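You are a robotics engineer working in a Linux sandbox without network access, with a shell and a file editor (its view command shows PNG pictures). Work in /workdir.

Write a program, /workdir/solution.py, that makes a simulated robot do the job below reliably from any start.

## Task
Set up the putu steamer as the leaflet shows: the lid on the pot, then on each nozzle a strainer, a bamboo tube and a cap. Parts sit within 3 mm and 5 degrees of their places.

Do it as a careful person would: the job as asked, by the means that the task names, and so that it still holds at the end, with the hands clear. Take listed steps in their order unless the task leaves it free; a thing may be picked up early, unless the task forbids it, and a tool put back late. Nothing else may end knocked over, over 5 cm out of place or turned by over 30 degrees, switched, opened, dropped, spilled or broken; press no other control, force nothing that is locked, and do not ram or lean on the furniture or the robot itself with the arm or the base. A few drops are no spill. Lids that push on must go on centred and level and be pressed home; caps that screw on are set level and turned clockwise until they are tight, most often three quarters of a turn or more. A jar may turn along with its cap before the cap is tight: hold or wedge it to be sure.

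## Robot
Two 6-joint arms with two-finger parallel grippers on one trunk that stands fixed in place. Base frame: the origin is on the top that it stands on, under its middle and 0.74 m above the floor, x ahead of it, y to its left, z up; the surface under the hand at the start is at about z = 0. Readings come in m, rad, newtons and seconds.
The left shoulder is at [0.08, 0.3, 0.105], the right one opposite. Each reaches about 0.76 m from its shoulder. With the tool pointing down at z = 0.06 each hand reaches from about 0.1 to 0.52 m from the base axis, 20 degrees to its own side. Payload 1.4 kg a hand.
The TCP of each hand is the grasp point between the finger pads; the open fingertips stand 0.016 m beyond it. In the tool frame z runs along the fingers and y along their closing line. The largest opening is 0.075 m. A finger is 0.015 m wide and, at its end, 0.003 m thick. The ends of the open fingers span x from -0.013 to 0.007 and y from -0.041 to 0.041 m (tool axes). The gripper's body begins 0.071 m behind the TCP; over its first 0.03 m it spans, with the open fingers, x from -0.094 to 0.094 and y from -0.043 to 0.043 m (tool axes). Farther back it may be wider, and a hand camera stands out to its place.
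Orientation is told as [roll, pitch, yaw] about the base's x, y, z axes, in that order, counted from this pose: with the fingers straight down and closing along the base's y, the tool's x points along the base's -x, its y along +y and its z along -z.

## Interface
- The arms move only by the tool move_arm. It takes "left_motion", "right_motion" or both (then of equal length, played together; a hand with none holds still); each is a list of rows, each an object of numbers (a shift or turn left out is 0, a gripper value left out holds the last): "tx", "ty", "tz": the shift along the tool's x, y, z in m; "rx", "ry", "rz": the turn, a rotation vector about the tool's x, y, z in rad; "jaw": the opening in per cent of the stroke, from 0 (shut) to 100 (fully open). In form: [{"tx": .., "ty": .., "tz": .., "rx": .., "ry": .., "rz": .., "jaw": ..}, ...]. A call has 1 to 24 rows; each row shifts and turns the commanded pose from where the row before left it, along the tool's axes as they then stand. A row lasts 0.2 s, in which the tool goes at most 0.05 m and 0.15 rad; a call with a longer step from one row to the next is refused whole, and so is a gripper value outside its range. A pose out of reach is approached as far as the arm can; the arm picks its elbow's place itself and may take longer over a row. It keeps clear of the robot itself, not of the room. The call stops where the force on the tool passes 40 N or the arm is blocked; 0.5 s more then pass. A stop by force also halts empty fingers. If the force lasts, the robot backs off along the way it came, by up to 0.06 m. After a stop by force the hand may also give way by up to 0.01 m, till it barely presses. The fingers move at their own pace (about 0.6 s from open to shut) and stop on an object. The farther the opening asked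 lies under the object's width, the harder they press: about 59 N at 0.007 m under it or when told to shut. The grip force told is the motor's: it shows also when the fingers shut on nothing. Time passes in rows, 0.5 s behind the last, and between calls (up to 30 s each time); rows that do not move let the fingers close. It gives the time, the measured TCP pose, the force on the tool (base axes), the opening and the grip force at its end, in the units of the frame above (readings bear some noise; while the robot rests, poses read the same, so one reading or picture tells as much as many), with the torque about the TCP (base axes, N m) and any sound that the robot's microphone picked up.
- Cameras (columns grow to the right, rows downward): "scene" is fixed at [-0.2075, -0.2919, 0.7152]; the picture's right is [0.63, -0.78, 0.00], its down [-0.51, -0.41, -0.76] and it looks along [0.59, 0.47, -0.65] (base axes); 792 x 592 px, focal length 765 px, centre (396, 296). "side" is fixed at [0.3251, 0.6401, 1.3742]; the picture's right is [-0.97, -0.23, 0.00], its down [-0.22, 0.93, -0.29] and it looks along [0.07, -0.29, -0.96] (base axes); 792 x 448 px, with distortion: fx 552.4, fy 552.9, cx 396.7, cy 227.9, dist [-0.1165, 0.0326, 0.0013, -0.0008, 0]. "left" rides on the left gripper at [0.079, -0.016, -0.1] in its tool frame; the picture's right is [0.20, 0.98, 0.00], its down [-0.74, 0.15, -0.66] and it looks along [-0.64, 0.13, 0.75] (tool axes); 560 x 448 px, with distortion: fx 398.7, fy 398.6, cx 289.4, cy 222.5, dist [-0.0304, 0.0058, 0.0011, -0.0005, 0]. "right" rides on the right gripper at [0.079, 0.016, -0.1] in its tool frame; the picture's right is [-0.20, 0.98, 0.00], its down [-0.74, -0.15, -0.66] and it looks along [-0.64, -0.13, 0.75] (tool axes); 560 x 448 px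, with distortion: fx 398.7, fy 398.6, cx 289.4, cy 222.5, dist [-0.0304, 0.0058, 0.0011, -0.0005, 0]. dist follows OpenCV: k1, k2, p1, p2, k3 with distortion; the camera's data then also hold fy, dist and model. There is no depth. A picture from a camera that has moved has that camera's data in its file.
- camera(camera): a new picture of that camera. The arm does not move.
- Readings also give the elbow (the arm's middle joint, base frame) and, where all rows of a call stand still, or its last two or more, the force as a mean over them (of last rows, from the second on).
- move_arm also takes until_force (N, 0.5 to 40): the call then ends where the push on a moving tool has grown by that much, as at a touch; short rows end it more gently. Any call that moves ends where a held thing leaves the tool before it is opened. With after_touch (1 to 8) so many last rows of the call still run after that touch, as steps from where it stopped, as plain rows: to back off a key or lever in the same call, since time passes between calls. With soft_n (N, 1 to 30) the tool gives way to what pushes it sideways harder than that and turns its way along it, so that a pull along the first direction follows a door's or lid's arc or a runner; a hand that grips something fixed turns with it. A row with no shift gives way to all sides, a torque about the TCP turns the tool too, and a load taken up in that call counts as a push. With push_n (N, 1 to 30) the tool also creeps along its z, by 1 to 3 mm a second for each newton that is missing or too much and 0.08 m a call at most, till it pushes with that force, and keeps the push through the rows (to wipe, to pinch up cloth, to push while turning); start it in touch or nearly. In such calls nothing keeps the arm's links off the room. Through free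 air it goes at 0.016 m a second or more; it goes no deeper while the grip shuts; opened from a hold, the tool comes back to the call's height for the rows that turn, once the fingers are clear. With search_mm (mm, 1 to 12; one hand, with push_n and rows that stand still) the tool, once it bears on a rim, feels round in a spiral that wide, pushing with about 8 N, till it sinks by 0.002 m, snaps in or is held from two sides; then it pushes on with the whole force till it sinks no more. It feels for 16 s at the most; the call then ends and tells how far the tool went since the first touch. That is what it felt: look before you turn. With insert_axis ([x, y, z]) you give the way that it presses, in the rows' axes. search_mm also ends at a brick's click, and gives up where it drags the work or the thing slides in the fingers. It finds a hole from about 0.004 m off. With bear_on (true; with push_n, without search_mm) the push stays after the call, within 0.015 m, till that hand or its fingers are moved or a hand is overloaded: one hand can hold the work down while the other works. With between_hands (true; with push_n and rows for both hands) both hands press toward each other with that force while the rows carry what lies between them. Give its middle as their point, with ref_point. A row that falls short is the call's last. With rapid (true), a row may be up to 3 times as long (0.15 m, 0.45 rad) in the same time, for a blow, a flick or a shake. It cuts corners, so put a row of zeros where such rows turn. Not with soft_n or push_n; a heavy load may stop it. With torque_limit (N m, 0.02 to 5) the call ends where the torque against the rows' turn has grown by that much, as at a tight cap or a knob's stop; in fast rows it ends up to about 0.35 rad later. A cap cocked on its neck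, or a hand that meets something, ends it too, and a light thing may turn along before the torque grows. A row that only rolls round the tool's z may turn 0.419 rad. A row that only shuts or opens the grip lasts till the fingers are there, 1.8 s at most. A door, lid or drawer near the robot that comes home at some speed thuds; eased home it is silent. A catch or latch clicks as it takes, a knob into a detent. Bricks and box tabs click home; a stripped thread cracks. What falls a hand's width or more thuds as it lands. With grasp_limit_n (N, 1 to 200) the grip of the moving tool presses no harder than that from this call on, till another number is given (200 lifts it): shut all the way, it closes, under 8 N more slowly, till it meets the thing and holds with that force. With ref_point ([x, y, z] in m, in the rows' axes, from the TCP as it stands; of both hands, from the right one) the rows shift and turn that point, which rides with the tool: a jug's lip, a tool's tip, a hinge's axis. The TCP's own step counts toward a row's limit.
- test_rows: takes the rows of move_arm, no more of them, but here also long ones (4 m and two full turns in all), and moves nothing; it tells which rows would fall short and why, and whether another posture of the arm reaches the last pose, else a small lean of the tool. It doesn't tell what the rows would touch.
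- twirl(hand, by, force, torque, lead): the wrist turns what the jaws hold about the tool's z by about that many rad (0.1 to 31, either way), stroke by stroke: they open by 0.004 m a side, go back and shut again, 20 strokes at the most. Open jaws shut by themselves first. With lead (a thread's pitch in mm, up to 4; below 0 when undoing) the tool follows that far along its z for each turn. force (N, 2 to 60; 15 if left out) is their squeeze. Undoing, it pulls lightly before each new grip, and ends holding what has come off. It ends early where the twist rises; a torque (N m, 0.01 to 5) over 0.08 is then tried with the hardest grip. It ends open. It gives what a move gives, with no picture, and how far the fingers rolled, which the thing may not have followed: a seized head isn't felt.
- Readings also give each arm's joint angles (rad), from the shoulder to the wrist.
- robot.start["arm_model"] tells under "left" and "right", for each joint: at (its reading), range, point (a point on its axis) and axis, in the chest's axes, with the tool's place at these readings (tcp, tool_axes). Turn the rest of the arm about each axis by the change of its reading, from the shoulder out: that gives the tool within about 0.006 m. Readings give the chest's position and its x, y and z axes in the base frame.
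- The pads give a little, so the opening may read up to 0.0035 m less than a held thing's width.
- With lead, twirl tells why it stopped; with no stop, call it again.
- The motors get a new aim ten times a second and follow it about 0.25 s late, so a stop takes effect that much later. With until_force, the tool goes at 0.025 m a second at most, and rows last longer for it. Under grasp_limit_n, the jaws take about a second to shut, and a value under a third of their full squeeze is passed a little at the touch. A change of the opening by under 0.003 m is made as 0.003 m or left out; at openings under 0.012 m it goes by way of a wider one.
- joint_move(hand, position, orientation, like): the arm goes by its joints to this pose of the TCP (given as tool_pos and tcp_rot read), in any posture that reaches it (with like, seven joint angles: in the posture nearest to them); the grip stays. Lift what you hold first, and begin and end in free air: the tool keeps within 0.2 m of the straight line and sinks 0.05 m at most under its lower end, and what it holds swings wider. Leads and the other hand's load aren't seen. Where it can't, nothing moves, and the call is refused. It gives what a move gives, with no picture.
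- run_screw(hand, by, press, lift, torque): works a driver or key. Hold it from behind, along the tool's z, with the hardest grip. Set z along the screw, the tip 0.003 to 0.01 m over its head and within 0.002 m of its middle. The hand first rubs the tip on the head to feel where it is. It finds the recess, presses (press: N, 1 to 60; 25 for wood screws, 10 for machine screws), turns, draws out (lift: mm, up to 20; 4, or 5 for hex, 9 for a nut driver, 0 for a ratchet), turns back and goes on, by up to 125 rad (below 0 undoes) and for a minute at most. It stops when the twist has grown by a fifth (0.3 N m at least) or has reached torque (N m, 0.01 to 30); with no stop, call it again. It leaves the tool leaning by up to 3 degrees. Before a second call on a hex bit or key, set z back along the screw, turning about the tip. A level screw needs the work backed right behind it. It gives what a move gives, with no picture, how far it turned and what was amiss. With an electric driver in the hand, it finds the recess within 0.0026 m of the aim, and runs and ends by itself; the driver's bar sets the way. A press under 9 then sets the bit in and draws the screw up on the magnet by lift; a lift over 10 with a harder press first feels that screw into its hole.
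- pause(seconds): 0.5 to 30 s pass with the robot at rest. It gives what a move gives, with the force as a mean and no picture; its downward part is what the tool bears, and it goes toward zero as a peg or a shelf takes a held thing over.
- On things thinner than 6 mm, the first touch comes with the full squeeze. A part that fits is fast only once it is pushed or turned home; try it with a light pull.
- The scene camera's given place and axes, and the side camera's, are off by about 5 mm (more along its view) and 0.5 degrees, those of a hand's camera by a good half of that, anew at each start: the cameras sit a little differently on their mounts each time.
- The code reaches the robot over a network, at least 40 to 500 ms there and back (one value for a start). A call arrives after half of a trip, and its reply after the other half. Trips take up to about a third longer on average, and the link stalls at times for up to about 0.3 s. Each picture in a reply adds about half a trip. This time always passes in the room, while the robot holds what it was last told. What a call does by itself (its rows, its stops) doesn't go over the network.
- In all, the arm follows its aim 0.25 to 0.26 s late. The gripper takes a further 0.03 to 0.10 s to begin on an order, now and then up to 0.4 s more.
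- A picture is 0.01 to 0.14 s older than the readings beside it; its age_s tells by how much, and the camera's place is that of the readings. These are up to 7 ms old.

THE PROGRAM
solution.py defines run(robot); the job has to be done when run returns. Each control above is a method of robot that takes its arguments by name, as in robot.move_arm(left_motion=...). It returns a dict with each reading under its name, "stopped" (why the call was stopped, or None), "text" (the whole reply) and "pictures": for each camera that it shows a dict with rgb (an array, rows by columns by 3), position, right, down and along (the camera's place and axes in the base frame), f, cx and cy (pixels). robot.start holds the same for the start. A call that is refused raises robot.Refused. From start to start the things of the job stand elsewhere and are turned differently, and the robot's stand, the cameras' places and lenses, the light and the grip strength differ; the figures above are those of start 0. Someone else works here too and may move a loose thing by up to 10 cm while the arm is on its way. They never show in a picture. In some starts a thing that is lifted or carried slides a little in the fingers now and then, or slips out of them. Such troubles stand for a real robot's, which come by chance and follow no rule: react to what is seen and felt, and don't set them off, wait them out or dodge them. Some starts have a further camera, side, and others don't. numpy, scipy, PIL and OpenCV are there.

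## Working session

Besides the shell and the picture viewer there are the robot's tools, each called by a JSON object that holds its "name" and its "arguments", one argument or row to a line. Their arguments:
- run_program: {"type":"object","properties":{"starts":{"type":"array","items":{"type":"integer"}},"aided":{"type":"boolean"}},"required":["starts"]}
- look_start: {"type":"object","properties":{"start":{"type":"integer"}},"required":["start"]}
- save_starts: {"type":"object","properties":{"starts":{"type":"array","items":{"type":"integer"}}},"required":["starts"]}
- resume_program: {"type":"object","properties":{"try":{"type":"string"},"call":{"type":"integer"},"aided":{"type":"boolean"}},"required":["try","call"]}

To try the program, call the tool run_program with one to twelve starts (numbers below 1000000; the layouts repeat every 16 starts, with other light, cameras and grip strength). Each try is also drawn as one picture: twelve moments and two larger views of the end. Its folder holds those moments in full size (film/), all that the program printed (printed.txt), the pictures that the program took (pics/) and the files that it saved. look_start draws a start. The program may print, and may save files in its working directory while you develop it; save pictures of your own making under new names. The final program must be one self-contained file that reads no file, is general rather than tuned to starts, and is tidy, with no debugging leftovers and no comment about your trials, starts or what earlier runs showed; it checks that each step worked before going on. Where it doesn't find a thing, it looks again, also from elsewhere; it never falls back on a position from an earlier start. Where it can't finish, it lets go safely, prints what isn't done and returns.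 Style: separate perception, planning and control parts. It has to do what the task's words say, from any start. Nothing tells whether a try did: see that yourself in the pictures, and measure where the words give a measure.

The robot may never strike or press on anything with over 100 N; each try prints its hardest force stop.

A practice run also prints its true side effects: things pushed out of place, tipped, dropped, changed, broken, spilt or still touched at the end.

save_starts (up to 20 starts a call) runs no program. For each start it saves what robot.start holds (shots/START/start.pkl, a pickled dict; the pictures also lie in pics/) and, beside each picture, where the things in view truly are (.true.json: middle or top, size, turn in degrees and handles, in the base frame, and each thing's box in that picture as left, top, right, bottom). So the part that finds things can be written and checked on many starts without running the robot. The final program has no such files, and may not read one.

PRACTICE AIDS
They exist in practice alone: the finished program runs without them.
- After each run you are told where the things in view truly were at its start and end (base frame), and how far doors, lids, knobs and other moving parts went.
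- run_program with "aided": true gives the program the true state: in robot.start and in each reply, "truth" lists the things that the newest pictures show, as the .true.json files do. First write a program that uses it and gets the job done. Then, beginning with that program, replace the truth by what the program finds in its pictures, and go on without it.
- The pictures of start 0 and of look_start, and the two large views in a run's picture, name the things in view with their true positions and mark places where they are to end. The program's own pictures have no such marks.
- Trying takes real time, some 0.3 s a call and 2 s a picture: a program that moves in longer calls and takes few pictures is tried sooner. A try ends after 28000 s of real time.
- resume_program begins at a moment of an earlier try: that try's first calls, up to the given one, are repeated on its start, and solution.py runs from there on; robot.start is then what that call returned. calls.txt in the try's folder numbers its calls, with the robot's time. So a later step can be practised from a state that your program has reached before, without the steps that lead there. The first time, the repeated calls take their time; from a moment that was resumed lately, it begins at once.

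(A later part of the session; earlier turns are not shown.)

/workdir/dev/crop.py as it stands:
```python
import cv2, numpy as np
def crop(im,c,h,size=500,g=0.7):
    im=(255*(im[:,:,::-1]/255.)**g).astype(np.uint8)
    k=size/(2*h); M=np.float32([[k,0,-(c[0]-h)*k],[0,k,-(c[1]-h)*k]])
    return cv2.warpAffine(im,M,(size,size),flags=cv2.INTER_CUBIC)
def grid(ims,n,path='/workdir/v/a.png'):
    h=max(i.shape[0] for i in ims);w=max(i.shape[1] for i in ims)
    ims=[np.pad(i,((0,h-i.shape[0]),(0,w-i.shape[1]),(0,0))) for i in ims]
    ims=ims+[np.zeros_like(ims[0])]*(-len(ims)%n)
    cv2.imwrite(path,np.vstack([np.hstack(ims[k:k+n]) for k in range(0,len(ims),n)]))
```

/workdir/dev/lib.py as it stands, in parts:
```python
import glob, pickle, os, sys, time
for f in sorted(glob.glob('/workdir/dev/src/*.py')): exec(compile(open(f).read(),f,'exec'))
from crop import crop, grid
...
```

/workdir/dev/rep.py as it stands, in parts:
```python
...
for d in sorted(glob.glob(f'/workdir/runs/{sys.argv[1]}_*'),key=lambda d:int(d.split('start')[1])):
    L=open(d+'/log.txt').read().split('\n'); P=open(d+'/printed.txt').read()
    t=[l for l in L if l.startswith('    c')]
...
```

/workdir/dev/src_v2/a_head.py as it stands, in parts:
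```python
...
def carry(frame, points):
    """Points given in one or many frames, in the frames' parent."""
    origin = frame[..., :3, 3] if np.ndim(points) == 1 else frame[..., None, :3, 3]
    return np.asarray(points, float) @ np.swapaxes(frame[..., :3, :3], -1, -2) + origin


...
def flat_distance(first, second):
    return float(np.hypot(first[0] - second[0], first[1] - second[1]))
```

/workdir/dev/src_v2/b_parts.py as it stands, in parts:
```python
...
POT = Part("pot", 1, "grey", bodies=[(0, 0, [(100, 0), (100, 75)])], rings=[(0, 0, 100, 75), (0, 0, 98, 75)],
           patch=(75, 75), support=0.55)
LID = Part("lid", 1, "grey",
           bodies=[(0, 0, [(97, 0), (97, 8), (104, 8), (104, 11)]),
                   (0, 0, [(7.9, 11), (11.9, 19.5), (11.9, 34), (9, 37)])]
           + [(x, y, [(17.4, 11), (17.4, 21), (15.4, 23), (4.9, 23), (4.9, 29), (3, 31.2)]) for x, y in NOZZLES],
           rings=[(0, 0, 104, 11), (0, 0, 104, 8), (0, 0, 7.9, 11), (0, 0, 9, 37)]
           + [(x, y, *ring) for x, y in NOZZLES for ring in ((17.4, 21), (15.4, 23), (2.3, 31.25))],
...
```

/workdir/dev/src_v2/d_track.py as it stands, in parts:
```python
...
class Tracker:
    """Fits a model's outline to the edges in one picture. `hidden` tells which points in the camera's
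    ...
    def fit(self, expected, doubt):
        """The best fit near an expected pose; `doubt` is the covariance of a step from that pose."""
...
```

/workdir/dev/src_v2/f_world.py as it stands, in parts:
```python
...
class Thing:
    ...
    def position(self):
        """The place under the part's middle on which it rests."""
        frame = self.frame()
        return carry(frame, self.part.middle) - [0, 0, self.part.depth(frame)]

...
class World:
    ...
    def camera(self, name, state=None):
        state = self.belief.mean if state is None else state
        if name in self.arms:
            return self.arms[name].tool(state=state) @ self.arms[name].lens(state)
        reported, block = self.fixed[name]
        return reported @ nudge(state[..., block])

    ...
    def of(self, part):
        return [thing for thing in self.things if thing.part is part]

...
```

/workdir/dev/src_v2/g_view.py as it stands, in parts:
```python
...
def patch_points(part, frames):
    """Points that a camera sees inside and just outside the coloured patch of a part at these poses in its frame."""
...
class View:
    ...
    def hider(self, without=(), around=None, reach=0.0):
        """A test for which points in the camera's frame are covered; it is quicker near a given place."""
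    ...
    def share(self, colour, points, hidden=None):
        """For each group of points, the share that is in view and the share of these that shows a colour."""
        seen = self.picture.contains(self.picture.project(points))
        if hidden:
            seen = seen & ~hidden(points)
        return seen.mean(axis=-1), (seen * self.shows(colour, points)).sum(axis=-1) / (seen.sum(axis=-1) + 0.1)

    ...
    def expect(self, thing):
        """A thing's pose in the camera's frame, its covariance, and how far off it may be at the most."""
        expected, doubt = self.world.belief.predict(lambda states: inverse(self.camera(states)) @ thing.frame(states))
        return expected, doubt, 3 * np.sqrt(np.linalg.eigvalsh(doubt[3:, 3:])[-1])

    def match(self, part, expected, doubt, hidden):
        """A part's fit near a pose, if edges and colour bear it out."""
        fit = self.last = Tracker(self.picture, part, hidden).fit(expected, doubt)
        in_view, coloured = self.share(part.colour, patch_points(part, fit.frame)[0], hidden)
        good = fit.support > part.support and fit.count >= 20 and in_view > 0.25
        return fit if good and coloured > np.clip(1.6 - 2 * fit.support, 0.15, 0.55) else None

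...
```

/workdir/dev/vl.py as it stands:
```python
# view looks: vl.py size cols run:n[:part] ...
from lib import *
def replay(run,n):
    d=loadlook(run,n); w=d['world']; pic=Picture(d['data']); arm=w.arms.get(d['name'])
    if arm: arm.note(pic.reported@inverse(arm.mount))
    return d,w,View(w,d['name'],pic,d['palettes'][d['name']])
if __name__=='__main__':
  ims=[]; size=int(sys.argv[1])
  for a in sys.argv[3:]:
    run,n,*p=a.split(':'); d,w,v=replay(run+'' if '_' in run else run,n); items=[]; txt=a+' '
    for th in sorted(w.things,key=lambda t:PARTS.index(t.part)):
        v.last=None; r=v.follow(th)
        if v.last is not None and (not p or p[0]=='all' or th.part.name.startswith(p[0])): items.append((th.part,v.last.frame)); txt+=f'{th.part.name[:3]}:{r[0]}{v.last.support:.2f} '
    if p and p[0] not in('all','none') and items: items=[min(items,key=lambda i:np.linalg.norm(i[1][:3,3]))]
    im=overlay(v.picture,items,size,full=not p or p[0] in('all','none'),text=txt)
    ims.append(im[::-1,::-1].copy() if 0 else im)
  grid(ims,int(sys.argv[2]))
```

View /workdir/v/a.png

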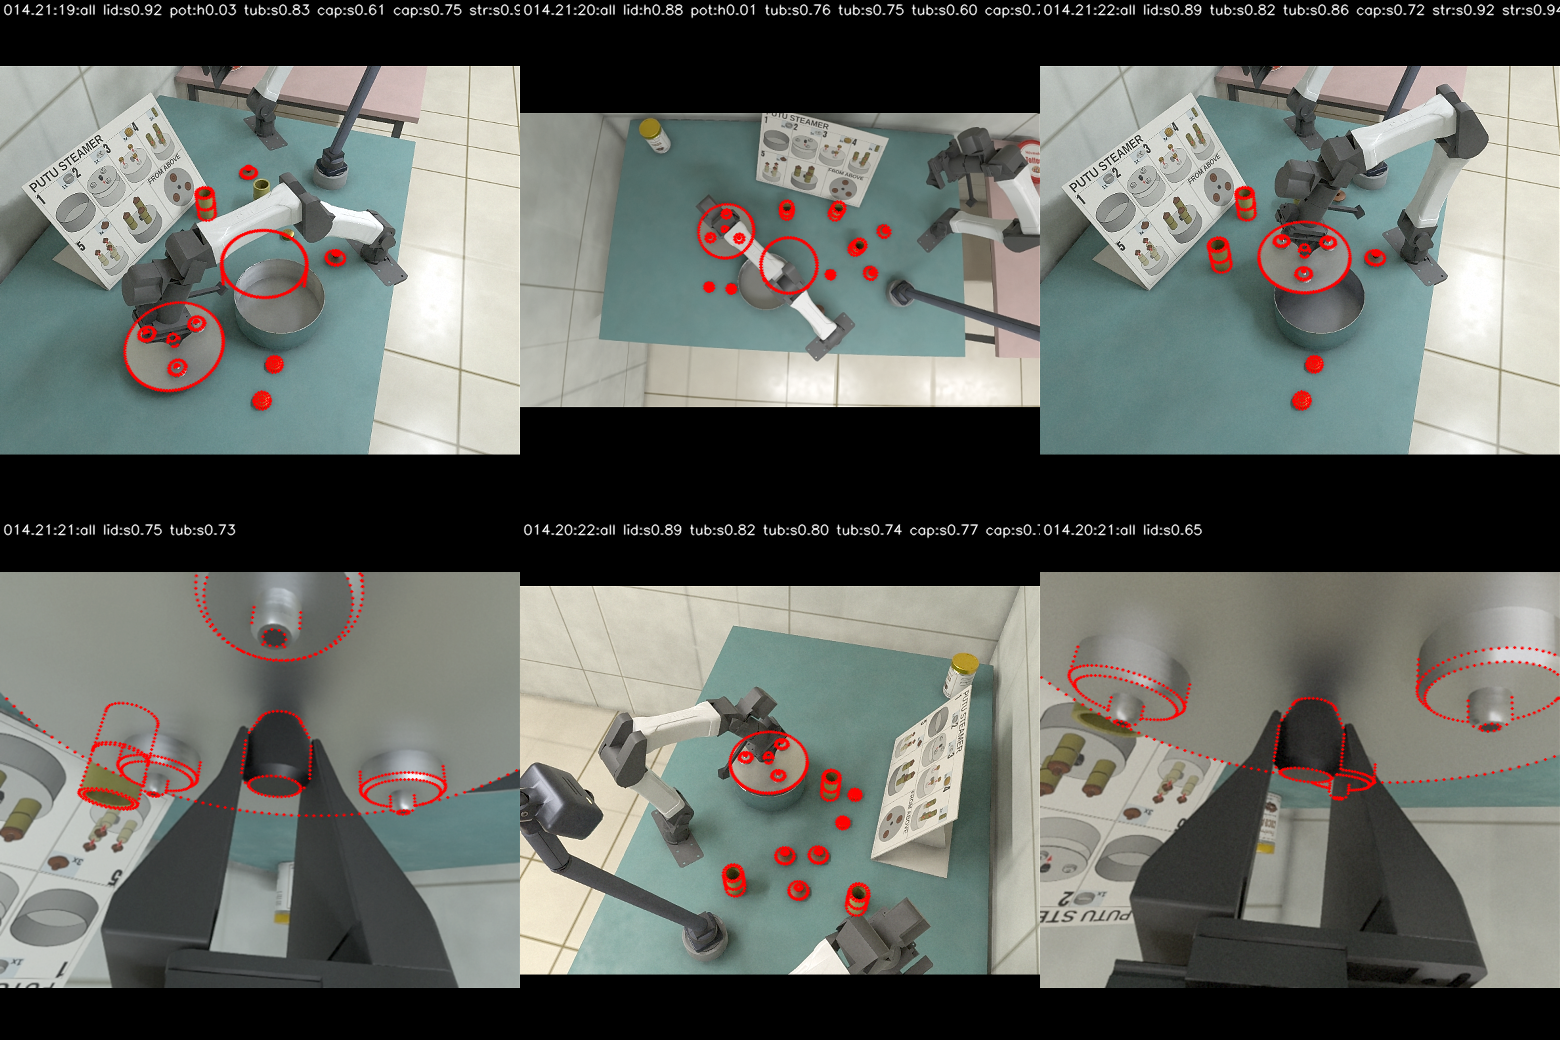

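```bash
cd /workdir/dev; cat > /tmp/q2.py <<'E'
import sys; sys.path.insert(0,'/workdir/dev')
from lib import *
from vl import replay
import re
for d in sorted(glob.glob('/workdir/runs/01[2-4]_*')):
    run=d.split('/')[-1].replace('_start','.')
    L=open(d+'/log.txt').read().split('\n'); on=False; h=None
    for i,l in enumerate(L):
        if l.startswith('take lid'): on=True
        if l.startswith('release lid'): on=False
        m=re.match(r'\s+#(\d+) (scene|side)',l)
        if m and on:
            n=int(m.group(1))
            if n>45: continue
            dd,w,v=replay(run,n)
            for th in w.of(POT):
                e,doubt,sc=v.expect(th); mid=carry(e,POT.middle)
                hid=v.hider([th],mid,.11+sc)
                f=Tracker(v.picture,POT,hid).fit(e,doubt)
                iv,col=v.share('grey',patch_points(POT,e)[0],hid)
                lid=w.of(LID)[0]
                print(run,n,dd['name'],'lid dz %.0f dxy %.0f'%(1e3*(lid.position[2]-.067),1e3*flat_distance(lid.position,th.position)),'count',f.count,'sup %.2f'%f.support,'inview %.2f col %.2f'%(iv,col),'shift',(1e3*((v.camera()@f.frame)[:3,3]-th.position)).round(1))
E
python /tmp/q2.py 2>&1 | awk '{ if (NR<=110) print }'
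```

```text
012.1 29 scene lid dz -57 dxy 372 count 258 sup 0.81 inview 1.00 col 1.00 shift [-1.4  1.  -0.4]
012.1 30 side lid dz -53 dxy 373 count 155 sup 0.83 inview 0.91 col 1.00 shift [ 1.7 -1.   0.6]
012.1 33 scene lid dz -67 dxy 299 count 258 sup 0.83 inview 1.00 col 1.00 shift [-1.3  0.6 -0.1]
012.1 34 side lid dz -67 dxy 299 count 156 sup 0.79 inview 0.91 col 1.00 shift [ 1.2 -0.4  1.4]
012.1 35 scene lid dz -67 dxy 299 count 258 sup 0.83 inview 1.00 col 1.00 shift [-0.8  0.5  0.2]
012.1 36 side lid dz -67 dxy 299 count 156 sup 0.83 inview 0.91 col 1.00 shift [ 1.6 -0.3  1.2]
012.1 40 scene lid dz -59 dxy 298 count 258 sup 0.85 inview 1.00 col 1.00 shift [-0.8  0.4  0.3]
012.1 41 side lid dz -59 dxy 298 count 156 sup 0.84 inview 0.91 col 1.00 shift [ 1.5 -0.2  1.4]
012.1 43 scene lid dz 26 dxy 4 count 128 sup 0.73 inview 0.03 col 0.91 shift [ 0.7 -0.1  0.4]
012.1 44 side lid dz 25 dxy 2 count 0 sup 0.00 inview 0.00 col 0.00 shift [-0.1 -0.2  0.6]
012.10 18 scene lid dz -67 dxy 272 count 320 sup 0.73 inview 1.00 col 1.00 shift [ 0.5 -0.5 -0.1]
012.10 19 side lid dz -67 dxy 273 count 77 sup 0.85 inview 0.22 col 0.99 shift [ 1.6 -1.8 -0.5]
012.10 20 scene lid dz -67 dxy 273 count 320 sup 0.70 inview 1.00 col 1.00 shift [ 0.4 -0.5  0.1]
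012.10 21 side lid dz -67 dxy 273 count 77 sup 0.87 inview 0.22 col 0.99 shift [ 1.6 -1.6 -0.3]
012.10 25 scene lid dz -51 dxy 269 count 249 sup 0.80 inview 1.00 col 1.00 shift [ 0.3 -0.   0.5]
012.10 26 side lid dz -48 dxy 270 count 92 sup 0.86 inview 0.47 col 0.99 shift [ 1.8 -1.6 -0.5]
012.10 28 scene lid dz 15 dxy 2 count 67 sup 0.82 inview 0.00 col 0.00 shift [-0.7  0.6  0.5]
012.10 29 side lid dz 15 dxy 2 count 0 sup 0.00 inview 0.00 col 0.00 shift [ 0.1 -0.1  0.4]
012.10 31 scene lid dz 10 dxy 2 count 0 sup 0.00 inview 0.00 col 0.00 shift [ 0.1 -0.1  0.4]
012.10 32 side lid dz 10 dxy 2 count 0 sup 0.00 inview 0.00 col 0.00 shift [ 0.1 -0.1  0.4]
012.10 34 scene lid dz 3 dxy 2 count 0 sup 0.00 inview 0.00 col 0.00 shift [ 0.1 -0.1  0.4]
012.10 35 side lid dz 4 dxy 2 count 0 sup 0.00 inview 0.00 col 0.00 shift [ 0.1 -0.1  0.4]
012.10 37 scene lid dz 1 dxy 2 count 0 sup 0.00 inview 0.00 col 0.00 shift [ 0.1 -0.1  0.4]
012.10 38 side lid dz 1 dxy 2 count 0 sup 0.00 inview 0.00 col 0.00 shift [ 0.1 -0.1  0.4]
012.10 40 scene lid dz 13 dxy 2 count 0 sup 0.00 inview 0.00 col 0.00 shift [ 0.1 -0.1  0.4]
012.10 41 side lid dz 13 dxy 2 count 0 sup 0.00 inview 0.00 col 0.00 shift [ 0.1 -0.1  0.4]
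012.10 43 scene lid dz 11 dxy 2 count 0 sup 0.00 inview 0.00 col 0.00 shift [ 0.1 -0.1  0.4]
012.10 44 side lid dz 11 dxy 2 count 0 sup 0.00 inview 0.00 col 0.00 shift [ 0.1 -0.1  0.4]
012.8 21 scene lid dz -44 dxy 267 count 316 sup 0.78 inview 1.00 col 1.00 shift [ 0.9 -0.   0.2]
012.8 22 side lid dz -42 dxy 268 count 113 sup 0.90 inview 0.50 col 0.99 shift [0.9 1.3 0. ]
012.8 24 scene lid dz 22 dxy 2 count 135 sup 0.83 inview 0.00 col 0.00 shift [-2.  -0.7  1.1]
012.8 25 side lid dz 23 dxy 2 count 0 sup 0.00 inview 0.00 col 0.00 shift [ 0.1 -0.   0.4]
012.8 27 scene lid dz 11 dxy 2 count 17 sup 0.42 inview 0.00 col 0.00 shift [-0.   0.3  0.4]
012.8 28 side lid dz 11 dxy 1 count 0 sup 0.00 inview 0.00 col 0.00 shift [ 0.1 -0.   0.4]
012.8 30 scene lid dz 1 dxy 1 count 0 sup 0.00 inview 0.00 col 0.00 shift [ 0.1 -0.   0.4]
012.8 31 side lid dz 2 dxy 0 count 0 sup 0.00 inview 0.00 col 0.00 shift [ 0.1 -0.   0.4]
012.8 33 scene lid dz -0 dxy 1 count 0 sup 0.00 inview 0.00 col 0.00 shift [ 0.1 -0.   0.4]
012.8 34 side lid dz -0 dxy 1 count 0 sup 0.00 inview 0.00 col 0.00 shift [ 0.1 -0.   0.4]
013.16 19 scene lid dz -47 dxy 291 count 116 sup 0.77 inview 0.06 col 0.95 shift [ 2.8 -1.   0.4]
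013.16 20 side lid dz -45 dxy 292 count 138 sup 0.91 inview 1.00 col 1.00 shift [-0.8 -0.   2.9]
013.16 22 scene lid dz 24 dxy 1 count 97 sup 0.65 inview 0.00 col 0.00 shift [ 0.4 -2.4 -0.7]
013.16 23 side lid dz 24 dxy 3 count 0 sup 0.00 inview 0.00 col 0.00 shift [ 0.  -0.1  0.2]
013.16 25 scene lid dz 13 dxy 2 count 0 sup 0.00 inview 0.00 col 0.00 shift [ 0.  -0.1  0.2]
013.16 26 side lid dz 13 dxy 1 count 0 sup 0.00 inview 0.00 col 0.00 shift [ 0.  -0.1  0.2]
013.16 28 scene lid dz 1 dxy 1 count 0 sup 0.00 inview 0.00 col 0.00 shift [ 0.  -0.1  0.2]
013.16 29 side lid dz 1 dxy 0 count 0 sup 0.00 inview 0.00 col 0.00 shift [ 0.  -0.1  0.2]
013.18 19 scene lid dz -56 dxy 309 count 314 sup 0.77 inview 1.00 col 1.00 shift [ 1.1  0.4 -0.2]
013.18 20 side lid dz -53 dxy 310 count 112 sup 0.89 inview 0.91 col 1.00 shift [0.7 0.3 2.4]
013.18 22 scene lid dz 18 dxy 3 count 107 sup 0.89 inview 0.00 col 0.00 shift [-1.8 -0.6  0.8]
013.18 23 side lid dz 20 dxy 2 count 0 sup 0.00 inview 0.00 col 0.00 shift [ 0.1 -0.   0.3]
013.18 25 scene lid dz 9 dxy 2 count 0 sup 0.00 inview 0.00 col 0.00 shift [ 0.1 -0.   0.4]
013.18 26 side lid dz 10 dxy 2 count 0 sup 0.00 inview 0.00 col 0.00 shift [ 0.1 -0.   0.4]
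013.18 28 scene lid dz 1 dxy 1 count 0 sup 0.00 inview 0.00 col 0.00 shift [ 0.1 -0.   0.4]
013.18 29 side lid dz 1 dxy 1 count 0 sup 0.00 inview 0.00 col 0.00 shift [ 0.1 -0.   0.4]
013.20 21 scene lid dz -53 dxy 291 count 208 sup 0.78 inview 1.00 col 1.00 shift [0.7 1.3 0.4]
013.20 22 side lid dz -52 dxy 292 count 84 sup 0.93 inview 0.09 col 0.97 shift [ 3.  -2.9 -2.1]
013.20 24 scene lid dz 22 dxy 1 count 87 sup 0.68 inview 0.00 col 0.00 shift [0.9 0.1 0. ]
013.20 25 side lid dz 23 dxy 1 count 0 sup 0.00 inview 0.00 col 0.00 shift [0.1 0.1 0.3]
013.20 27 scene lid dz 11 dxy 2 count 0 sup 0.00 inview 0.00 col 0.00 shift [0.  0.1 0.3]
013.20 28 side lid dz 11 dxy 2 count 0 sup 0.00 inview 0.00 col 0.00 shift [0.  0.1 0.3]
013.20 30 scene lid dz 1 dxy 1 count 0 sup 0.00 inview 0.00 col 0.00 shift [0.  0.1 0.3]
013.20 31 side lid dz 1 dxy 1 count 0 sup 0.00 inview 0.00 col 0.00 shift [0.  0.1 0.3]
014.20 19 scene lid dz -51 dxy 292 count 211 sup 0.78 inview 1.00 col 1.00 shift [0.8 0.7 0.7]
014.20 20 side lid dz -50 dxy 292 count 84 sup 0.83 inview 0.12 col 0.98 shift [ 1.6 -2.2 -5.5]
014.20 22 scene lid dz 22 dxy 2 count 87 sup 0.70 inview 0.00 col 0.00 shift [-0.2  0.1 -0.2]
014.20 23 side lid dz 23 dxy 1 count 0 sup 0.00 inview 0.00 col 0.00 shift [0.  0.1 0.2]
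014.20 25 scene lid dz 12 dxy 2 count 0 sup 0.00 inview 0.00 col 0.00 shift [0.  0.1 0.1]
014.20 26 side lid dz 12 dxy 2 count 0 sup 0.00 inview 0.00 col 0.00 shift [0.  0.1 0.2]
014.20 28 scene lid dz 0 dxy 1 count 0 sup 0.00 inview 0.00 col 0.00 shift [0.  0.  0.2]
014.20 29 side lid dz 0 dxy 1 count 0 sup 0.00 inview 0.00 col 0.00 shift [0.  0.1 0.2]
014.21 19 scene lid dz -47 dxy 270 count 158 sup 0.03 inview 0.88 col 0.46 shift [-0.   0.2  0.3]
014.21 20 side lid dz -44 dxy 272 count 83 sup 0.01 inview 0.41 col 0.00 shift [ 0.  -0.2  0.4]
014.21 22 scene lid dz 23 dxy 2 count 104 sup 0.07 inview 0.00 col 0.00 shift [ 1.5 -1.6  0.8]
014.21 23 side lid dz 23 dxy 2 count 0 sup 0.00 inview 0.00 col 0.00 shift [ 0.  -0.2  0.5]
014.21 25 scene lid dz 12 dxy 2 count 15 sup 0.02 inview 0.00 col 0.00 shift [ 0.2 -0.2  0.5]
014.21 26 side lid dz 12 dxy 2 count 0 sup 0.00 inview 0.00 col 0.00 shift [ 0.  -0.2  0.5]
014.21 28 scene lid dz 7 dxy 3 count 0 sup 0.00 inview 0.00 col 0.00 shift [ 0.  -0.2  0.5]
014.21 29 side lid dz 7 dxy 3 count 0 sup 0.00 inview 0.00 col 0.00 shift [ 0.  -0.2  0.5]
014.21 31 scene lid dz 7 dxy 4 count 0 sup 0.00 inview 0.00 col 0.00 shift [ 0.  -0.2  0.5]
014.21 32 side lid dz 7 dxy 4 count 0 sup 0.00 inview 0.00 col 0.00 shift [ 0.  -0.2  0.5]
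014.21 34 scene lid dz 11 dxy 3 count 15 sup 0.08 inview 0.00 col 0.00 shift [ 1.4 -1.4  0.5]
014.21 35 side lid dz 11 dxy 3 count 0 sup 0.00 inview 0.00 col 0.00 shift [ 0.  -0.2  0.6]
014.21 37 scene lid dz 8 dxy 4 count 0 sup 0.00 inview 0.00 col 0.00 shift [ 0.  -0.2  0.6]
014.21 38 side lid dz 8 dxy 4 count 0 sup 0.00 inview 0.00 col 0.00 shift [ 0.  -0.2  0.6]
014.21 40 scene lid dz 7 dxy 3 count 0 sup 0.00 inview 0.00 col 0.00 shift [ 0.  -0.2  0.6]
014.21 41 side lid dz 7 dxy 3 count 0 sup 0.00 inview 0.00 col 0.00 shift [ 0.  -0.2  0.6]
014.21 43 scene lid dz 11 dxy 3 count 15 sup 0.14 inview 0.00 col 0.00 shift [-1.3  0.3  0.5]
014.21 44 side lid dz 11 dxy 3 count 0 sup 0.00 inview 0.00 col 0.00 shift [ 0.  -0.2  0.6]
014.26 19 scene lid dz -49 dxy 268 count 320 sup 0.62 inview 1.00 col 1.00 shift [ 0.2 -0.6  0.1]
014.26 20 side lid dz -47 dxy 269 count 124 sup 0.70 inview 0.91 col 1.00 shift [-0.  -0.9 -0. ]
014.26 22 scene lid dz 17 dxy 3 count 119 sup 0.53 inview 0.00 col 0.00 shift [ 0.3 -0.1 -0. ]
014.26 23 side lid dz 18 dxy 3 count 0 sup 0.00 inview 0.00 col 0.00 shift [ 0.  -0.1  0.3]
014.26 25 scene lid dz 11 dxy 1 count 91 sup 0.36 inview 0.00 col 0.00 shift [0.8 0.1 0.1]
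014.26 26 side lid dz 11 dxy 2 count 0 sup 0.00 inview 0.00 col 0.00 shift [ 0.  -0.1  0.3]
014.26 28 scene lid dz 11 dxy 1 count 93 sup 0.36 inview 0.00 col 0.00 shift [1.  0.2 0.6]
014.26 29 side lid dz 11 dxy 1 count 0 sup 0.00 inview 0.00 col 0.00 shift [ 0.  -0.1  0.3]
014.26 31 scene lid dz 0 dxy 2 count 25 sup 0.17 inview 0.00 col 0.00 shift [ 0.9 -0.9  0.1]
014.26 32 side lid dz 0 dxy 2 count 0 sup 0.00 inview 0.00 col 0.00 shift [ 0.  -0.1  0.3]
```

```bash
cd /workdir/dev; cat > /tmp/q3.py <<'E'
import sys; sys.path.insert(0,'/workdir/dev')
from lib import *
import re
class U2(pickle.Unpickler):
    def persistent_load(s,n): return globals().get(n) or type(n,(),{})
for d in sorted(glob.glob('/workdir/runs/0[01]*_*')):
    if not os.path.exists(d+'/looks/001.pkl') or not os.path.exists(d+'/log.txt'): continue
    run=d.split('/')[-1]
    L=open(d+'/log.txt').read().split('\n'); ctx={}; last=''
    for l in L:
        if re.match(r'(take|put|release|fill|rest|lay|rake|begin|inspect|recover)',l): last=l.split('(')[0]
        m=re.match(r'\s+#(\d+)',l)
        if m: ctx[int(m.group(1))]=last
    prev={}; out=[]
    for f in sorted(glob.glob(d+'/looks/*.pkl')):
        n=int(f[-7:-4])
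        try: T=U2(open(f,'rb')).load()['truth']
        except Exception as e: out.append('ERR '+str(e)[:40]); break
        if not prev: 
            prev=[(t['name'],np.array(t['centre'])) for t in T]; continue
        for t in T:
            c=np.array(t['centre'])
            same=[p for nme,p in prev if nme==t['name']]
            if c[2]<0.05 and same and min(np.linalg.norm(c-p) for p in same)>.012:
                j=min(same,key=lambda p:np.linalg.norm(c-p))
                if abs(j[2]-c[2])<.002: out.append(f"#{n} {t['name']} {np.round(j[:2],2)}->{np.round(c[:2],2)} [{ctx.get(n,'')[:40]}]")
            if not same or min(np.linalg.norm(c-p) for p in same)>.004: prev.append((t['name'],c))
    print(run,*out[:3],sep=' | ')
E
python /tmp/q3.py 2>&1 | cut -c1-330
```

```text
010_start11 | #51 brass strainer [0.47 0.41]->[0.52 0.49] [take strainer[0.475 0.407 0.000] ]
010_start12 | #70 bamboo tube [ 0.13 -0.09]->[ 0.1 -0. ] [take tube[0.128 -0.090 -0.000] ]
010_start13
010_start2
010_start6
010_start7
010_start8 | #16 nozzle lid [0.65 0.32]->[0.59 0.32] [take lid[0.640 0.318 0.000] ]
010_start9
011_start10 | #124 wooden cap [ 0.22 -0.  ]->[0.2  0.05] [take cap[0.219 0.002 -0.000] ]
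011_start14
011_start15
011_start5 | #67 bamboo tube [0.51 0.11]->[0.49 0.16] [take tube[0.508 0.105 -0.000] ]
011_start9
012_start1 | #18 nozzle lid [ 0.73 -0.06]->[ 0.7  -0.04] [rake lid[0.738 -0.062 -0.000] ] | #100 brass strainer [0.76 0.18]->[0.73 0.19] [rake strainer[0.767 0.181 -0.000] ] | #107 brass strainer [0.73 0.19]->[0.7 0.2] [rake strainer[0.740 0.189 -0.000] ]
012_start10
012_start8
013_start16 | #36 brass strainer [0.42 0.33]->[0.55 0.25] [recover ] | #98 wooden cap [ 0.35 -0.2 ]->[ 0.39 -0.09] [recover ]
013_start18 | #148 wooden cap [0.27 0.13]->[0.54 0.16] [recover ]
013_start20 | #190 brass strainer [0.54 0.15]->[0.5  0.14] [rake strainer[0.529 0.164 -0.000] ] | #287 brass strainer [0.5  0.14]->[0.47 0.13] [take strainer[0.222 0.189 0.000] ] | #397 brass strainer [0.23 0.18]->[0.19 0.2 ] [take strainer[0.181 0.201 0.000] ]
014_start20 | #89 wooden cap [0.34 0.05]->[0.51 0.18] [recover ]
014_start21 | #16 putu pot [0.35 0.24]->[0.36 0.34] [take lid[0.606 0.318 0.000] ] | #63 putu pot [0.36 0.34]->[0.3  0.35] [put lid[0.574 0.352 0.023] seatNone ] | #66 nozzle lid [0.61 0.32]->[0.59 0.29] [lay lid[0.378 0.229 0.102] spot[0.58 0.2]
014_start26 | #67 brass strainer [0.51 0.14]->[0.5  0.08] [rake strainer[0.513 0.047 0.000] ]
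```

```bash
cd /workdir; sed -n 515,750p runs/014_start21/log.txt | grep -v -E '#[0-9]+ (scene|side)' | cut -c1-170
```

```text
      miss [0.0 -0.3 0.5] lean 0.1
fill cap (cpu 209)
relay_plan (cpu 210)
take cap[0.154 0.271 0.001] (cpu 212)
TROUBLE the left arm finds no clear way
recover (cpu 219)
  #181 left c406 0.2s tub:0.90[-7 -2 -0] cap:0.91[-7 -2 0] cap:0.87[-8 -2 -0]
fill cap (cpu 220)
relay_plan (cpu 221)
take cap[0.154 0.271 0.001] (cpu 223)
    c411 805s l m21 at[246.6 246.5 184.5] t23 err[1.6 -0.1 0.7] F[1 0 0] gap39.8 
    c412 810s l m21 at[189.1 249.4 137.1] t11 err[2.0 -1.7 1.3] F[-0 0 1] gap39.8 
    c413 815s l m21 at[152.9 273.0 72.4] t0 err[1.0 -0.5 5.8] F[-0 -0 0] gap39.8 
  #186 left c414 0.1s cap:0.70[-6 0 1]
    c415 817s l m5 at[152.9 273.0 72.8] t0 err[1.1 0.2 6.1] F[0 0 -1] gap39.8 
    c416 819s l m4 at[152.9 273.0 72.8] t0 err[1.1 0.2 6.1] F[0 0 0] gap39.8 
    c417 820s l m4 at[152.9 273.0 72.8] t0 err[1.1 0.2 6.1] F[0 1 -0] gap39.8 
    c418 822s l m4 at[152.9 273.0 72.8] t0 err[1.1 0.2 6.1] F[1 1 1] gap39.8 
    c419 824s l m4 at[152.9 273.0 72.7] t0 err[1.1 0.2 6.0] F[1 1 0] gap39.8 
    c420 825s l m7 at[152.8 273.0 72.7] t0 err[1.4 0.3 34.4] F[1 0 0] gap39.8 
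  #187 left c421 0.2s cap:0.70[-6 0 1]
    c422 828s l m10 at[154.0 271.8 73.7] t-0 err[2.7 -0.7 38.6] F[-0 0 1] gap39.8 
    c423 829s l m4 at[154.0 271.8 73.7] t-0 err[2.7 -0.7 38.6] F[1 0 0] gap39.8 
    c424 830s l m4 at[154.0 271.7 73.7] t-0 err[2.7 -0.7 38.6] F[-0 1 0] gap39.8 
    c425 831s l m4 at[154.0 271.7 73.7] t-0 err[2.7 -0.7 38.6] F[1 0 0] gap39.8 
    c426 832s l m4 at[153.9 271.7 73.6] t-0 err[2.6 -0.7 38.5] F[1 0 -0] gap39.8 
    c427 834s l m1 at[153.6 272.1 73.3] t-0 err[2.3 -0.3 38.2] F[0 -0 1] gap0.0 
TROUBLE the fingers haven't closed on the cap
recover (cpu 231)
    c428 837s l m14 at[168.0 264.1 154.5] t0 err[14.8 -7.1 27.3] F[-1 0 -1] gap0.0 
  #188 left c429 0.2s lid:HIDDEN0.69 tub:0.83[-7 -1 -0] cap:0.87x17[-7 -0 1] cap:0.95[-8 -1 0]
fill cap (cpu 232)
relay_plan (cpu 233)
TROUBLE no cap can be reached
recover (cpu 248)
TROUBLE a pose is out of the left arm's reach
  #193 left c434 0.2s lid:HIDDEN0.76 tub:0.77[-7 -1 -0] cap:0.85[-7 0 1] cap:0.96[-7 -1 0]
fill cap (cpu 248)
relay_plan (cpu 250)
take cap[0.153 0.270 0.000] (cpu 252)
    c439 871s l m8 at[165.7 269.7 137.9] t2 err[16.0 -2.7 71.2] F[1 0 0] gap40.0 
  #198 left c440 0.3s lid:HIDDEN0.64 tub:0.97[-7 -1 -0] cap:0.84[-7 0 0] cap:0.89[-7 -1 0]
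    c441 874s l m16 at[172.9 267.6 164.1] t3 err[23.5 -4.0 97.6] F[0 -0 -1] gap40.0 
    c442 875s l m4 at[173.6 265.9 162.6] t4 err[24.2 -5.7 96.2] F[1 1 -0] gap40.0 
    c443 877s l m4 at[173.5 264.2 158.4] t5 err[24.1 -7.5 92.1] F[0 0 1] gap40.0 
    c444 878s l m4 at[173.4 262.8 155.1] t6 err[24.0 -9.0 89.0] F[0 1 2] gap40.0 
    c445 880s l m4 at[172.8 259.7 151.3] t6 err[23.2 -12.3 85.2] F[1 1 0] gap40.0 
    c446 883s l m21 at[185.9 252.4 197.9] t11 err[37.6 -19.5 160.8] F[-1 -1 -2] gap40.0 
  #199 left c447 0.3s lid:HIDDEN0.85 tub:0.77[-7 -1 -0] cap:0.88[-7 -1 0]
    c448 885s l m19 at[187.0 251.5 200.5] t11 err[10.9 -5.5 44.3] F[-0 0 -1] gap40.0 
    c449 890s l m19 at[160.0 268.6 78.5] t3 err[9.6 -4.0 43.9] F[0 0 1] gap40.0 
    c450 891s l m4 at[159.2 269.0 76.1] t3 err[8.7 -3.6 41.5] F[0 -0 1] gap40.0 
    c451 892s l m4 at[159.3 269.0 76.0] t3 err[8.8 -3.6 41.4] F[1 -0 0] gap40.0 
    c452 893s l m4 at[159.2 269.0 76.0] t3 err[8.7 -3.6 41.4] F[-1 0 -0] gap40.0 
    c453 894s l m4 at[159.2 269.0 76.0] t3 err[8.7 -3.6 41.4] F[-0 -1 1] gap40.0 
    c454 896s l m1 at[158.9 269.6 75.0] t3 err[8.4 -3.0 40.4] F[0 -0 1] gap0.0 
TROUBLE the fingers haven't closed on the cap
recover (cpu 259)
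    c455 900s l m15 at[174.7 259.8 167.4] t5 err[18.1 -10.3 38.5] F[0 1 -1] gap0.0 
  #200 left c456 0.8s lid:HIDDEN0.82 tub:0.80[-7 -1 -0] cap:0.92[-7 -1 0]
fill cap (cpu 261)
relay_plan (cpu 262)
take cap[0.153 0.270 0.000] (cpu 264)
    c461 912s l m8 at[169.7 272.5 148.6] t3 err[20.0 0.7 82.2] F[-0 -0 -0] gap40.0 
  #205 left c462 0.2s lid:0.72[-7 -0 -0] tub:0.83[-7 -0 -0] cap:0.84[-7 0 0] cap:0.87[-7 -0 0]
    c463 915s l m18 at[174.8 271.8 167.3] t4 err[25.4 -0.2 100.9] F[-1 -1 -0] gap40.0 
    c464 916s l m4 at[174.6 270.6 165.5] t5 err[25.3 -1.5 99.2] F[0 0 -1] gap40.0 
    c465 918s l m4 at[174.3 268.4 162.1] t6 err[24.9 -3.8 95.9] F[1 0 1] gap40.0 
    c466 920s l m4 at[173.6 265.8 158.0] t7 err[24.1 -6.5 92.0] F[0 -1 1] gap40.0 
    c467 921s l m4 at[173.0 263.6 153.0] t7 err[23.4 -8.9 87.0] F[1 0 1] gap40.0 
    c468 924s l m21 at[185.4 257.1 198.9] t11 err[37.2 -14.8 161.8] F[-0 2 -2] gap40.0 
  #206 left c469 0.3s lid:HIDDEN0.86 tub:0.77[-7 -0 -0] cap:0.89[-7 -0 0]
    c470 926s l m19 at[186.8 256.6 201.9] t12 err[11.1 -4.0 45.0] F[0 0 -1] gap40.0 
    c471 931s l m19 at[160.3 271.6 79.7] t3 err[10.1 -1.0 45.2] F[0 -0 1] gap40.0 
    c472 932s l m4 at[158.1 271.5 75.8] t3 err[7.8 -1.1 41.3] F[1 1 1] gap40.0 
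    c473 933s l m4 at[158.1 271.5 75.8] t3 err[7.8 -1.1 41.3] F[1 1 0] gap40.0 
    c474 934s l m4 at[158.1 271.5 75.7] t3 err[7.8 -1.1 41.2] F[0 0 1] gap40.0 
    c475 935s l m4 at[158.1 271.5 75.7] t3 err[7.8 -1.1 41.2] F[1 1 0] gap40.0 
    c476 938s l m1 at[158.0 271.3 75.7] t3 err[7.7 -1.3 41.2] F[1 0 0] gap0.0 
TROUBLE the fingers haven't closed on the cap
recover (cpu 268)
    c477 942s l m15 at[172.8 262.3 167.0] t5 err[17.0 -9.4 37.4] F[-1 1 -1] gap0.0 
  #207 left c478 0.8s lid:HIDDEN0.81 tub:0.79[-7 -0 -0] cap:HIDDEN0.78 cap:0.91[-7 -0 0]
    c481 948s l m13 at[199.4 271.2 215.5] t13 err[-7.6 -10.7 16.9] F[1 1 1] gap75.0 
    c482 951s l m13 at[240.6 223.7 217.7] t14 err[-19.5 -23.5 8.5] F[-1 0 -1] gap75.0 
  #210 left c483 0.6s lid:HIDDEN0.81 tub:0.96[-7 0 0] tub:HIDDEN0.88 tub:0.83[-7 -0 -0] cap:0.90[-7 -0 0] cap:0.93[-7 -0 0]
    c484 955s l m12 at[202.0 194.7 200.2] t8 err[105.9 48.1 67.6] F[1 -0 1] gap75.0 
  #211 left c485 0.5s lid:0.72[-7 -0 -0] tub:1.00[-7 0 0] tub:HIDDEN0.89
    c486 959s l m10 at[313.5 259.8 310.4] t32 err[88.1 38.1 92.1] F[0 -0 -0] gap75.0 
  #212 left c487 0.3s
    c488 963s l m12 at[236.6 195.5 237.1] t16 err[160.2 51.0 100.6] F[1 1 2] gap75.0 
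  #213 left c489 0.4s tub:0.81[-7 -0 -0] cap:0.85[-7 -0 0]
    c490 969s l m15 at[296.7 226.7 246.2] t21 err[156.4 55.7 117.7] F[1 0 0] gap75.0 
  #214 left c491 0.4s tub:0.91[-7 -0 0] tub:HIDDEN0.80 cap:0.91[-7 -0 1] cap:0.86[-7 -0 0]
    c492 973s l m11 at[339.0 359.8 333.6] t43 err[117.8 69.6 123.8] F[0 -1 -2] gap75.0 
  #215 left c493 0.4s
    c494 978s l m13 at[252.9 171.9 246.1] t38 err[158.1 54.7 108.6] F[-0 0 0] gap75.0 
  #216 left c495 0.4s tub:0.86[-7 -0 -0] cap:HIDDEN0.96 cap:0.90[-7 -0 0]
    c496 982s l m7 at[314.4 201.6 253.4] t24 err[157.0 57.7 126.4] F[-1 -0 -1] gap75.0 
  #217 left c497 0.4s cap:0.84[-7 -0 0]
fill cap (cpu 282)
relay_plan (cpu 284)
TROUBLE no cap can be reached
recover (cpu 298)
  #220 left c500 0.2s cap:0.85[-7 -0 0]
fill cap (cpu 299)
relay_plan (cpu 301)
take cap[0.153 0.270 0.000] (cpu 302)
    c505 1008s l m1 at[314.8 201.9 253.8] t24 err[157.2 58.2 126.6] F[1 0 -0] gap40.0 
    c506 1020s l m21 at[307.8 255.9 245.6] t24 err[155.9 56.4 118.4] F[0 -0 2] gap40.0 
    c507 1025s l m21 at[303.6 303.2 236.3] t20 err[154.4 56.1 110.9] F[2 -0 2] gap40.0 
    c508 1030s l m21 at[322.4 321.3 183.2] t17 err[174.2 51.2 117.4] F[0 1 4] gap40.0 
  #225 left c509 0.4s lid:HIDDEN1.00 tub:HIDDEN0.79 cap:0.90[-7 -0 1] cap:MISSED0.44[-7 -1 -0]t2 cap:0.89[-7 -1 -0]t2
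TROUBLE the planned grip on the cap doesn't fit any more
recover (cpu 311)
    c512 1037s l m19 at[393.7 347.5 282.4] t29 err[138.3 66.8 139.6] F[-0 -1 -2] gap40.0 
    c513 1040s l m19 at[429.2 388.5 335.1] t35 err[115.8 63.8 99.6] F[-2 -1 -2] gap40.0 
  #228 left c514 0.1s
fill cap (cpu 311)
relay_plan (cpu 313)
take cap[0.153 0.270 0.000] (cpu 314)
    c519 1059s l m18 at[386.9 312.3 261.8] t17 err[143.4 52.2 90.3] F[0 -0 1] gap40.0 
    c520 1064s l m18 at[332.6 293.5 197.8] t-3 err[161.8 40.5 71.5] F[0 -0 1] gap40.0 
    c521 1068s l m18 at[352.5 298.0 154.7] t-5 err[203.9 33.8 86.9] F[5 1 8] gap39.5 
  #233 left c522 0.2s cap:HIDDEN0.14
    c525 1074s l m17 at[414.8 311.0 202.6] t3 err[161.3 44.6 96.7] F[0 -0 -0] gap40.0 
    c526 1078s l m17 at[412.6 326.5 203.7] t1 err[161.1 45.8 93.4] F[2 0 2] gap40.0 
    c527 1083s l m17 at[351.4 301.0 154.9] t-5 err[202.8 36.5 87.2] F[4 2 6] gap39.5 
    c528 1084s l m5 at[349.7 302.0 155.4] t-5 err[201.1 37.5 87.8] F[5 2 8] gap39.5 
    c529 1086s l m5 at[348.9 302.5 155.7] t-4 err[200.3 38.0 88.2] F[4 2 8] gap39.3 
    c530 1088s l m5 at[347.0 303.2 156.9] t-4 err[198.4 38.7 89.6] F[5 0 12] gap39.0 
    c531 1090s l m5 at[345.9 304.8 157.6] t-4 err[197.3 40.3 90.3] F[8 -1 13] gap38.7 
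    c532 1098s l m22 at[408.9 322.9 202.4] t8 err[115.6 28.7 77.7] F[0 1 1] gap40.0 
    c533 1104s l m22 at[357.7 314.9 149.6] t-1 err F[-0 1 -0] gap40.0 stopped in row 13 (left hand): the force on the tool changed by as much as was asked; the commanded 
TROUBLE stopped in row 13 (left hand): the force on the tool changed by as much as was asked; the commanded pose now lies on the row's line, as far along as the tool got
recover (cpu 325)
    c534 1106s l m10 at[339.5 308.4 196.3] t-1 err F[1 1 -0] gap40.0 
  #236 left c535 0.6s lid:HIDDEN1.00 cap:MISSED0.36[-9 0 1] cap:0.89[-9 0 1]
      miss [-5.2 -0.9 1.0] lean 0.6
fill cap (cpu 326)
take cap[0.295 0.286 0.151] (cpu 327)
    c540 1111s l j0 at[340.1 310.5 196.4] t-1 err F[0 -0 -0] gap40.0 
    c541 1115s l m15 at[323.1 308.5 231.9] t26 err[-0.2 1.7 -1.4] F[1 -1 2] gap40.0 
    c542 1119s l m15 at[280.2 279.0 218.3] t35 err[0.6 0.4 0.5] F[1 1 1] gap40.0 
  #241 left c543 0.5s lid:HIDDEN0.83 tub:0.97[-7 4 0] tub:HIDDEN0.82 cap:0.92[-8 4 0] cap:0.87[-8 2 1]
    c544 1121s l m4 at[280.6 279.1 218.6] t35 err[0.5 -0.4 0.8] F[0 -0 1] gap40.0 
    c545 1124s l m7 at[289.3 283.4 190.1] t35 err[0.4 -0.1 0.9] F[1 -1 1] gap40.0 
  #242 left c546 0.4s lid:HIDDEN0.87 tub:0.91[-8 4 0] tub:0.76x29[-6 1 -0] cap:0.91x17[-8 4 1] cap:0.85[-7 1 1]
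    c547 1126s l m4 at[288.9 283.6 186.2] t36 err[-0.5 -0.2 -0.4] F[0 -0 1] gap40.0 
    c548 1128s l m1 at[288.8 283.4 186.2] t36 err[-0.6 -0.5 -0.4] F[1 1 0] gap14.7 
    c549 1131s l m10 at[288.3 283.6 230.4] t35 err[-0.3 0.1 -0.9] F[-1 0 -2] gap14.7 
  #243 left c550 0.4s tub:0.93[-8 4 0] tub:HIDDEN0.85x43 cap:0.89[-8 4 1] cap*:0.80[-8 2 1]
put cap[0.295 0.287 0.195] seat2 (cpu 329)
    c551 1135s l m13 at[291.2 286.2 208.6] t35 err[0.0 0.3 0.5] F[0 -0 1] gap14.7 
  #244 left c552 0.4s tub:0.88[-8 4 -0] tub:0.89x36[-6 2 -0] cap:0.89x17[-9 4 0] cap*:0.83[-7 1 1]t1
      miss [1.1 -0.2 23.4] lean 0.3
    c553 1138s l m5 at[290.8 286.9 196.9] t35 err[0.1 0.5 -0.1] F[0 -0 1] gap14.7 
  #245 left c554 0.4s tub:0.88[-8 4 -0] tub:0.88x18[-6 2 -0] cap:0.84[-9 4 0] cap*:0.83[-7 1 1]t1
      miss [-0.5 -0.7 12.2] lean 0.2
    c555 1141s l m8 at[290.9 287.5 185.7] t35 err[0.1 0.4 3.9] F[-1 -0 2] gap14.7 
  #246 left c556 0.4s tub:0.91[-8 4 -0] tub:0.73x25[-7 2 -0] cap:0.87x36[-9 4 1] cap*:0.88[-8 1 1]
      miss [0.3 0.6 0.9] lean 0.6
release cap[0.298 0.287 0.151] seat2 (cpu 330)
    c557 1143s l m1 at[290.9 287.2 185.9] t35 err[-0.4 0.3 3.1] F[1 0 1] gap27.8 
    c558 1145s l m8 at[280.4 287.6 215.5] t35 err[-0.5 0.4 -1.7] F[-0 -0 -1] gap27.8 
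  #247 left c559 0.5s tub:0.90[-8 4 -0] cap:0.89[-9 4 1] cap:0.89[-7 2 1]
      miss [0.3 0.5 0.8] lean 0.5
fill cap (cpu 331)
relay_plan (cpu 332)
TROUBLE no cap can be reached
recover (cpu 351)
  #250 left c562 0.3s tub:0.88[-9 6 -0] cap:0.89[-9 5 0] cap:0.89[-7 3 1]
fill cap (cpu 352)
relay_plan (cpu 353)
rake cap[0.153 0.267 0.000] (cpu 395)
    c567 1202s l m1 at[281.5 289.8 217.1] t36 err[-0.2 0.4 -0.3] F[0 0 0] gap0.0 
    c568 1217s l m22 at[262.5 263.4 197.3] t26 err[1.0 0.5 0.5] F[0 0 1] gap0.0 
    c569 1222s l m22 at[241.6 241.3 181.2] t18 err[1.2 1.7 0.2] F[-0 0 1] gap0.0 
    c570 1227s l m22 at[196.7 233.1 127.3] t-4 err[1.0 0.2 0.8] F[0 -0 0] gap0.0 
    c571 1232s l m22 at[158.4 245.2 86.2] t-17 err[-0.1 -0.8 -0.2] F[-1 2 0] gap0.0 
    c572 1238s l m22 at[128.7 271.7 46.8] t-27 err[-0.1 -0.5 -0.0] F[0 0 2] gap0.0 
  #255 left c573 0.1s cap:0.91x16[-7 -3 0]
    c574 1241s l m4 at[128.9 272.1 46.1] t-27 err[-0.8 -0.1 -0.9] F[0 0 0] gap0.0 
  #256 left c575 0.1s cap:0.92[-7 -3 0]
    c576 1243s l m4 at[128.8 272.4 46.1] t-27 err[-0.8 0.3 -0.8] F[-1 -0 0] gap0.0 
    c577 1246s l m10 at[129.1 272.4 19.2] t-27 err[-0.7 0.2 0.4] F[-0 1 1] gap0.0 
    c578 1250s l m17 at[169.3 258.0 18.2] t-27 err[-2.5 1.3 -0.4] F[-1 -0 -0] gap0.0 
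    c579 1252s l m8 at[169.9 257.8 54.0] t-27 err[-1.8 1.1 -2.9] F[-0 1 1] gap0.0 
TROUBLE the left arm finds no clear way
recover (cpu 416)
```

```bash
cd /workdir/runs/014_start21; ls; sed -n 410,424p calls.txt | cut -c1-420; grep -c . calls.txt; cut -c1-2000 calls.txt | grep -i -E 'short|reach|clear' | head -5 | cut -c1-600
```

```text
calls.txt
film
film.png
log.txt
looks
pics
printed.txt
solution.py
410 790.2 s camera
411 805.1 s move_arm
412 810.1 s move_arm
413 815.1 s move_arm
414 815.3 s camera
415 817.4 s move_arm
416 818.9 s move_arm
417 820.5 s move_arm
418 822.1 s move_arm
419 823.7 s move_arm
420 824.9 s move_arm
421 825.1 s camera
422 828.2 s move_arm
423 829.1 s move_arm
424 830.1 s move_arm
587
```

```bash
cd /workdir/dev; cat > /tmp/q4.py <<'E'
import glob,re,numpy as np
for f in sorted(glob.glob('/workdir/runs/01*/log.txt')):
    last='';out=[]
    for l in open(f):
        if re.match(r'(take|put|release|fill|rest|lay|rake|begin|inspect|recover)',l): last=l.split('[')[0].split('(')[0].strip()
        m=re.match(r'\s+(c\d+) \d+s (\w) \w+ at\[(.*?)\] t(\S+) err\[(.*?)\]',l)
        if m:
            e=np.array(m.group(5).split(),float)
            if np.linalg.norm(e)>11: out.append(f"{m.group(1)}:{last}:{e.round().astype(int)}")
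    print(f.split('/')[-2],len(out),*out[:6])
E
python /tmp/q4.py | cut -c1-260
```

```text
010_start11 0
010_start12 0
010_start13 0
010_start2 0
010_start6 0
010_start7 0
010_start8 0
010_start9 0
011_start10 0
011_start14 1 c32:take lid:[ -2   0 -12]
011_start15 1 c30:take lid:[ -3  -1 -14]
011_start5 0
011_start9 0
012_start1 12 c32:rake lid:[ 9 -5 35] c33:rake lid:[ 8 -4 15] c34:rake lid:[15 -7 33] c65:lay lid:[ -4  -5 -13] c86:take lid:[ -3   0 -12] c90:put lid:[ -1  -2 -12]
012_start10 0
012_start8 0
013_start16 0
013_start18 0
013_start20 182 c97:put strainer:[-1  0 13] c99:put strainer:[-1 -1 13] c108:put strainer:[ 1  0 13] c110:put strainer:[ 3  0 13] c116:put strainer:[ 0  0 13] c118:put strainer:[ 0  2 14]
014_start20 0
014_start21 79 c45:put lid:[ 5  0 12] c49:put lid:[ 9  0 13] c60:put lid:[ 6 -1 12] c64:put lid:[ 6  2 12] c65:put lid:[ 9  0 13] c74:put lid:[ 7  1 12]
014_start26 0
```

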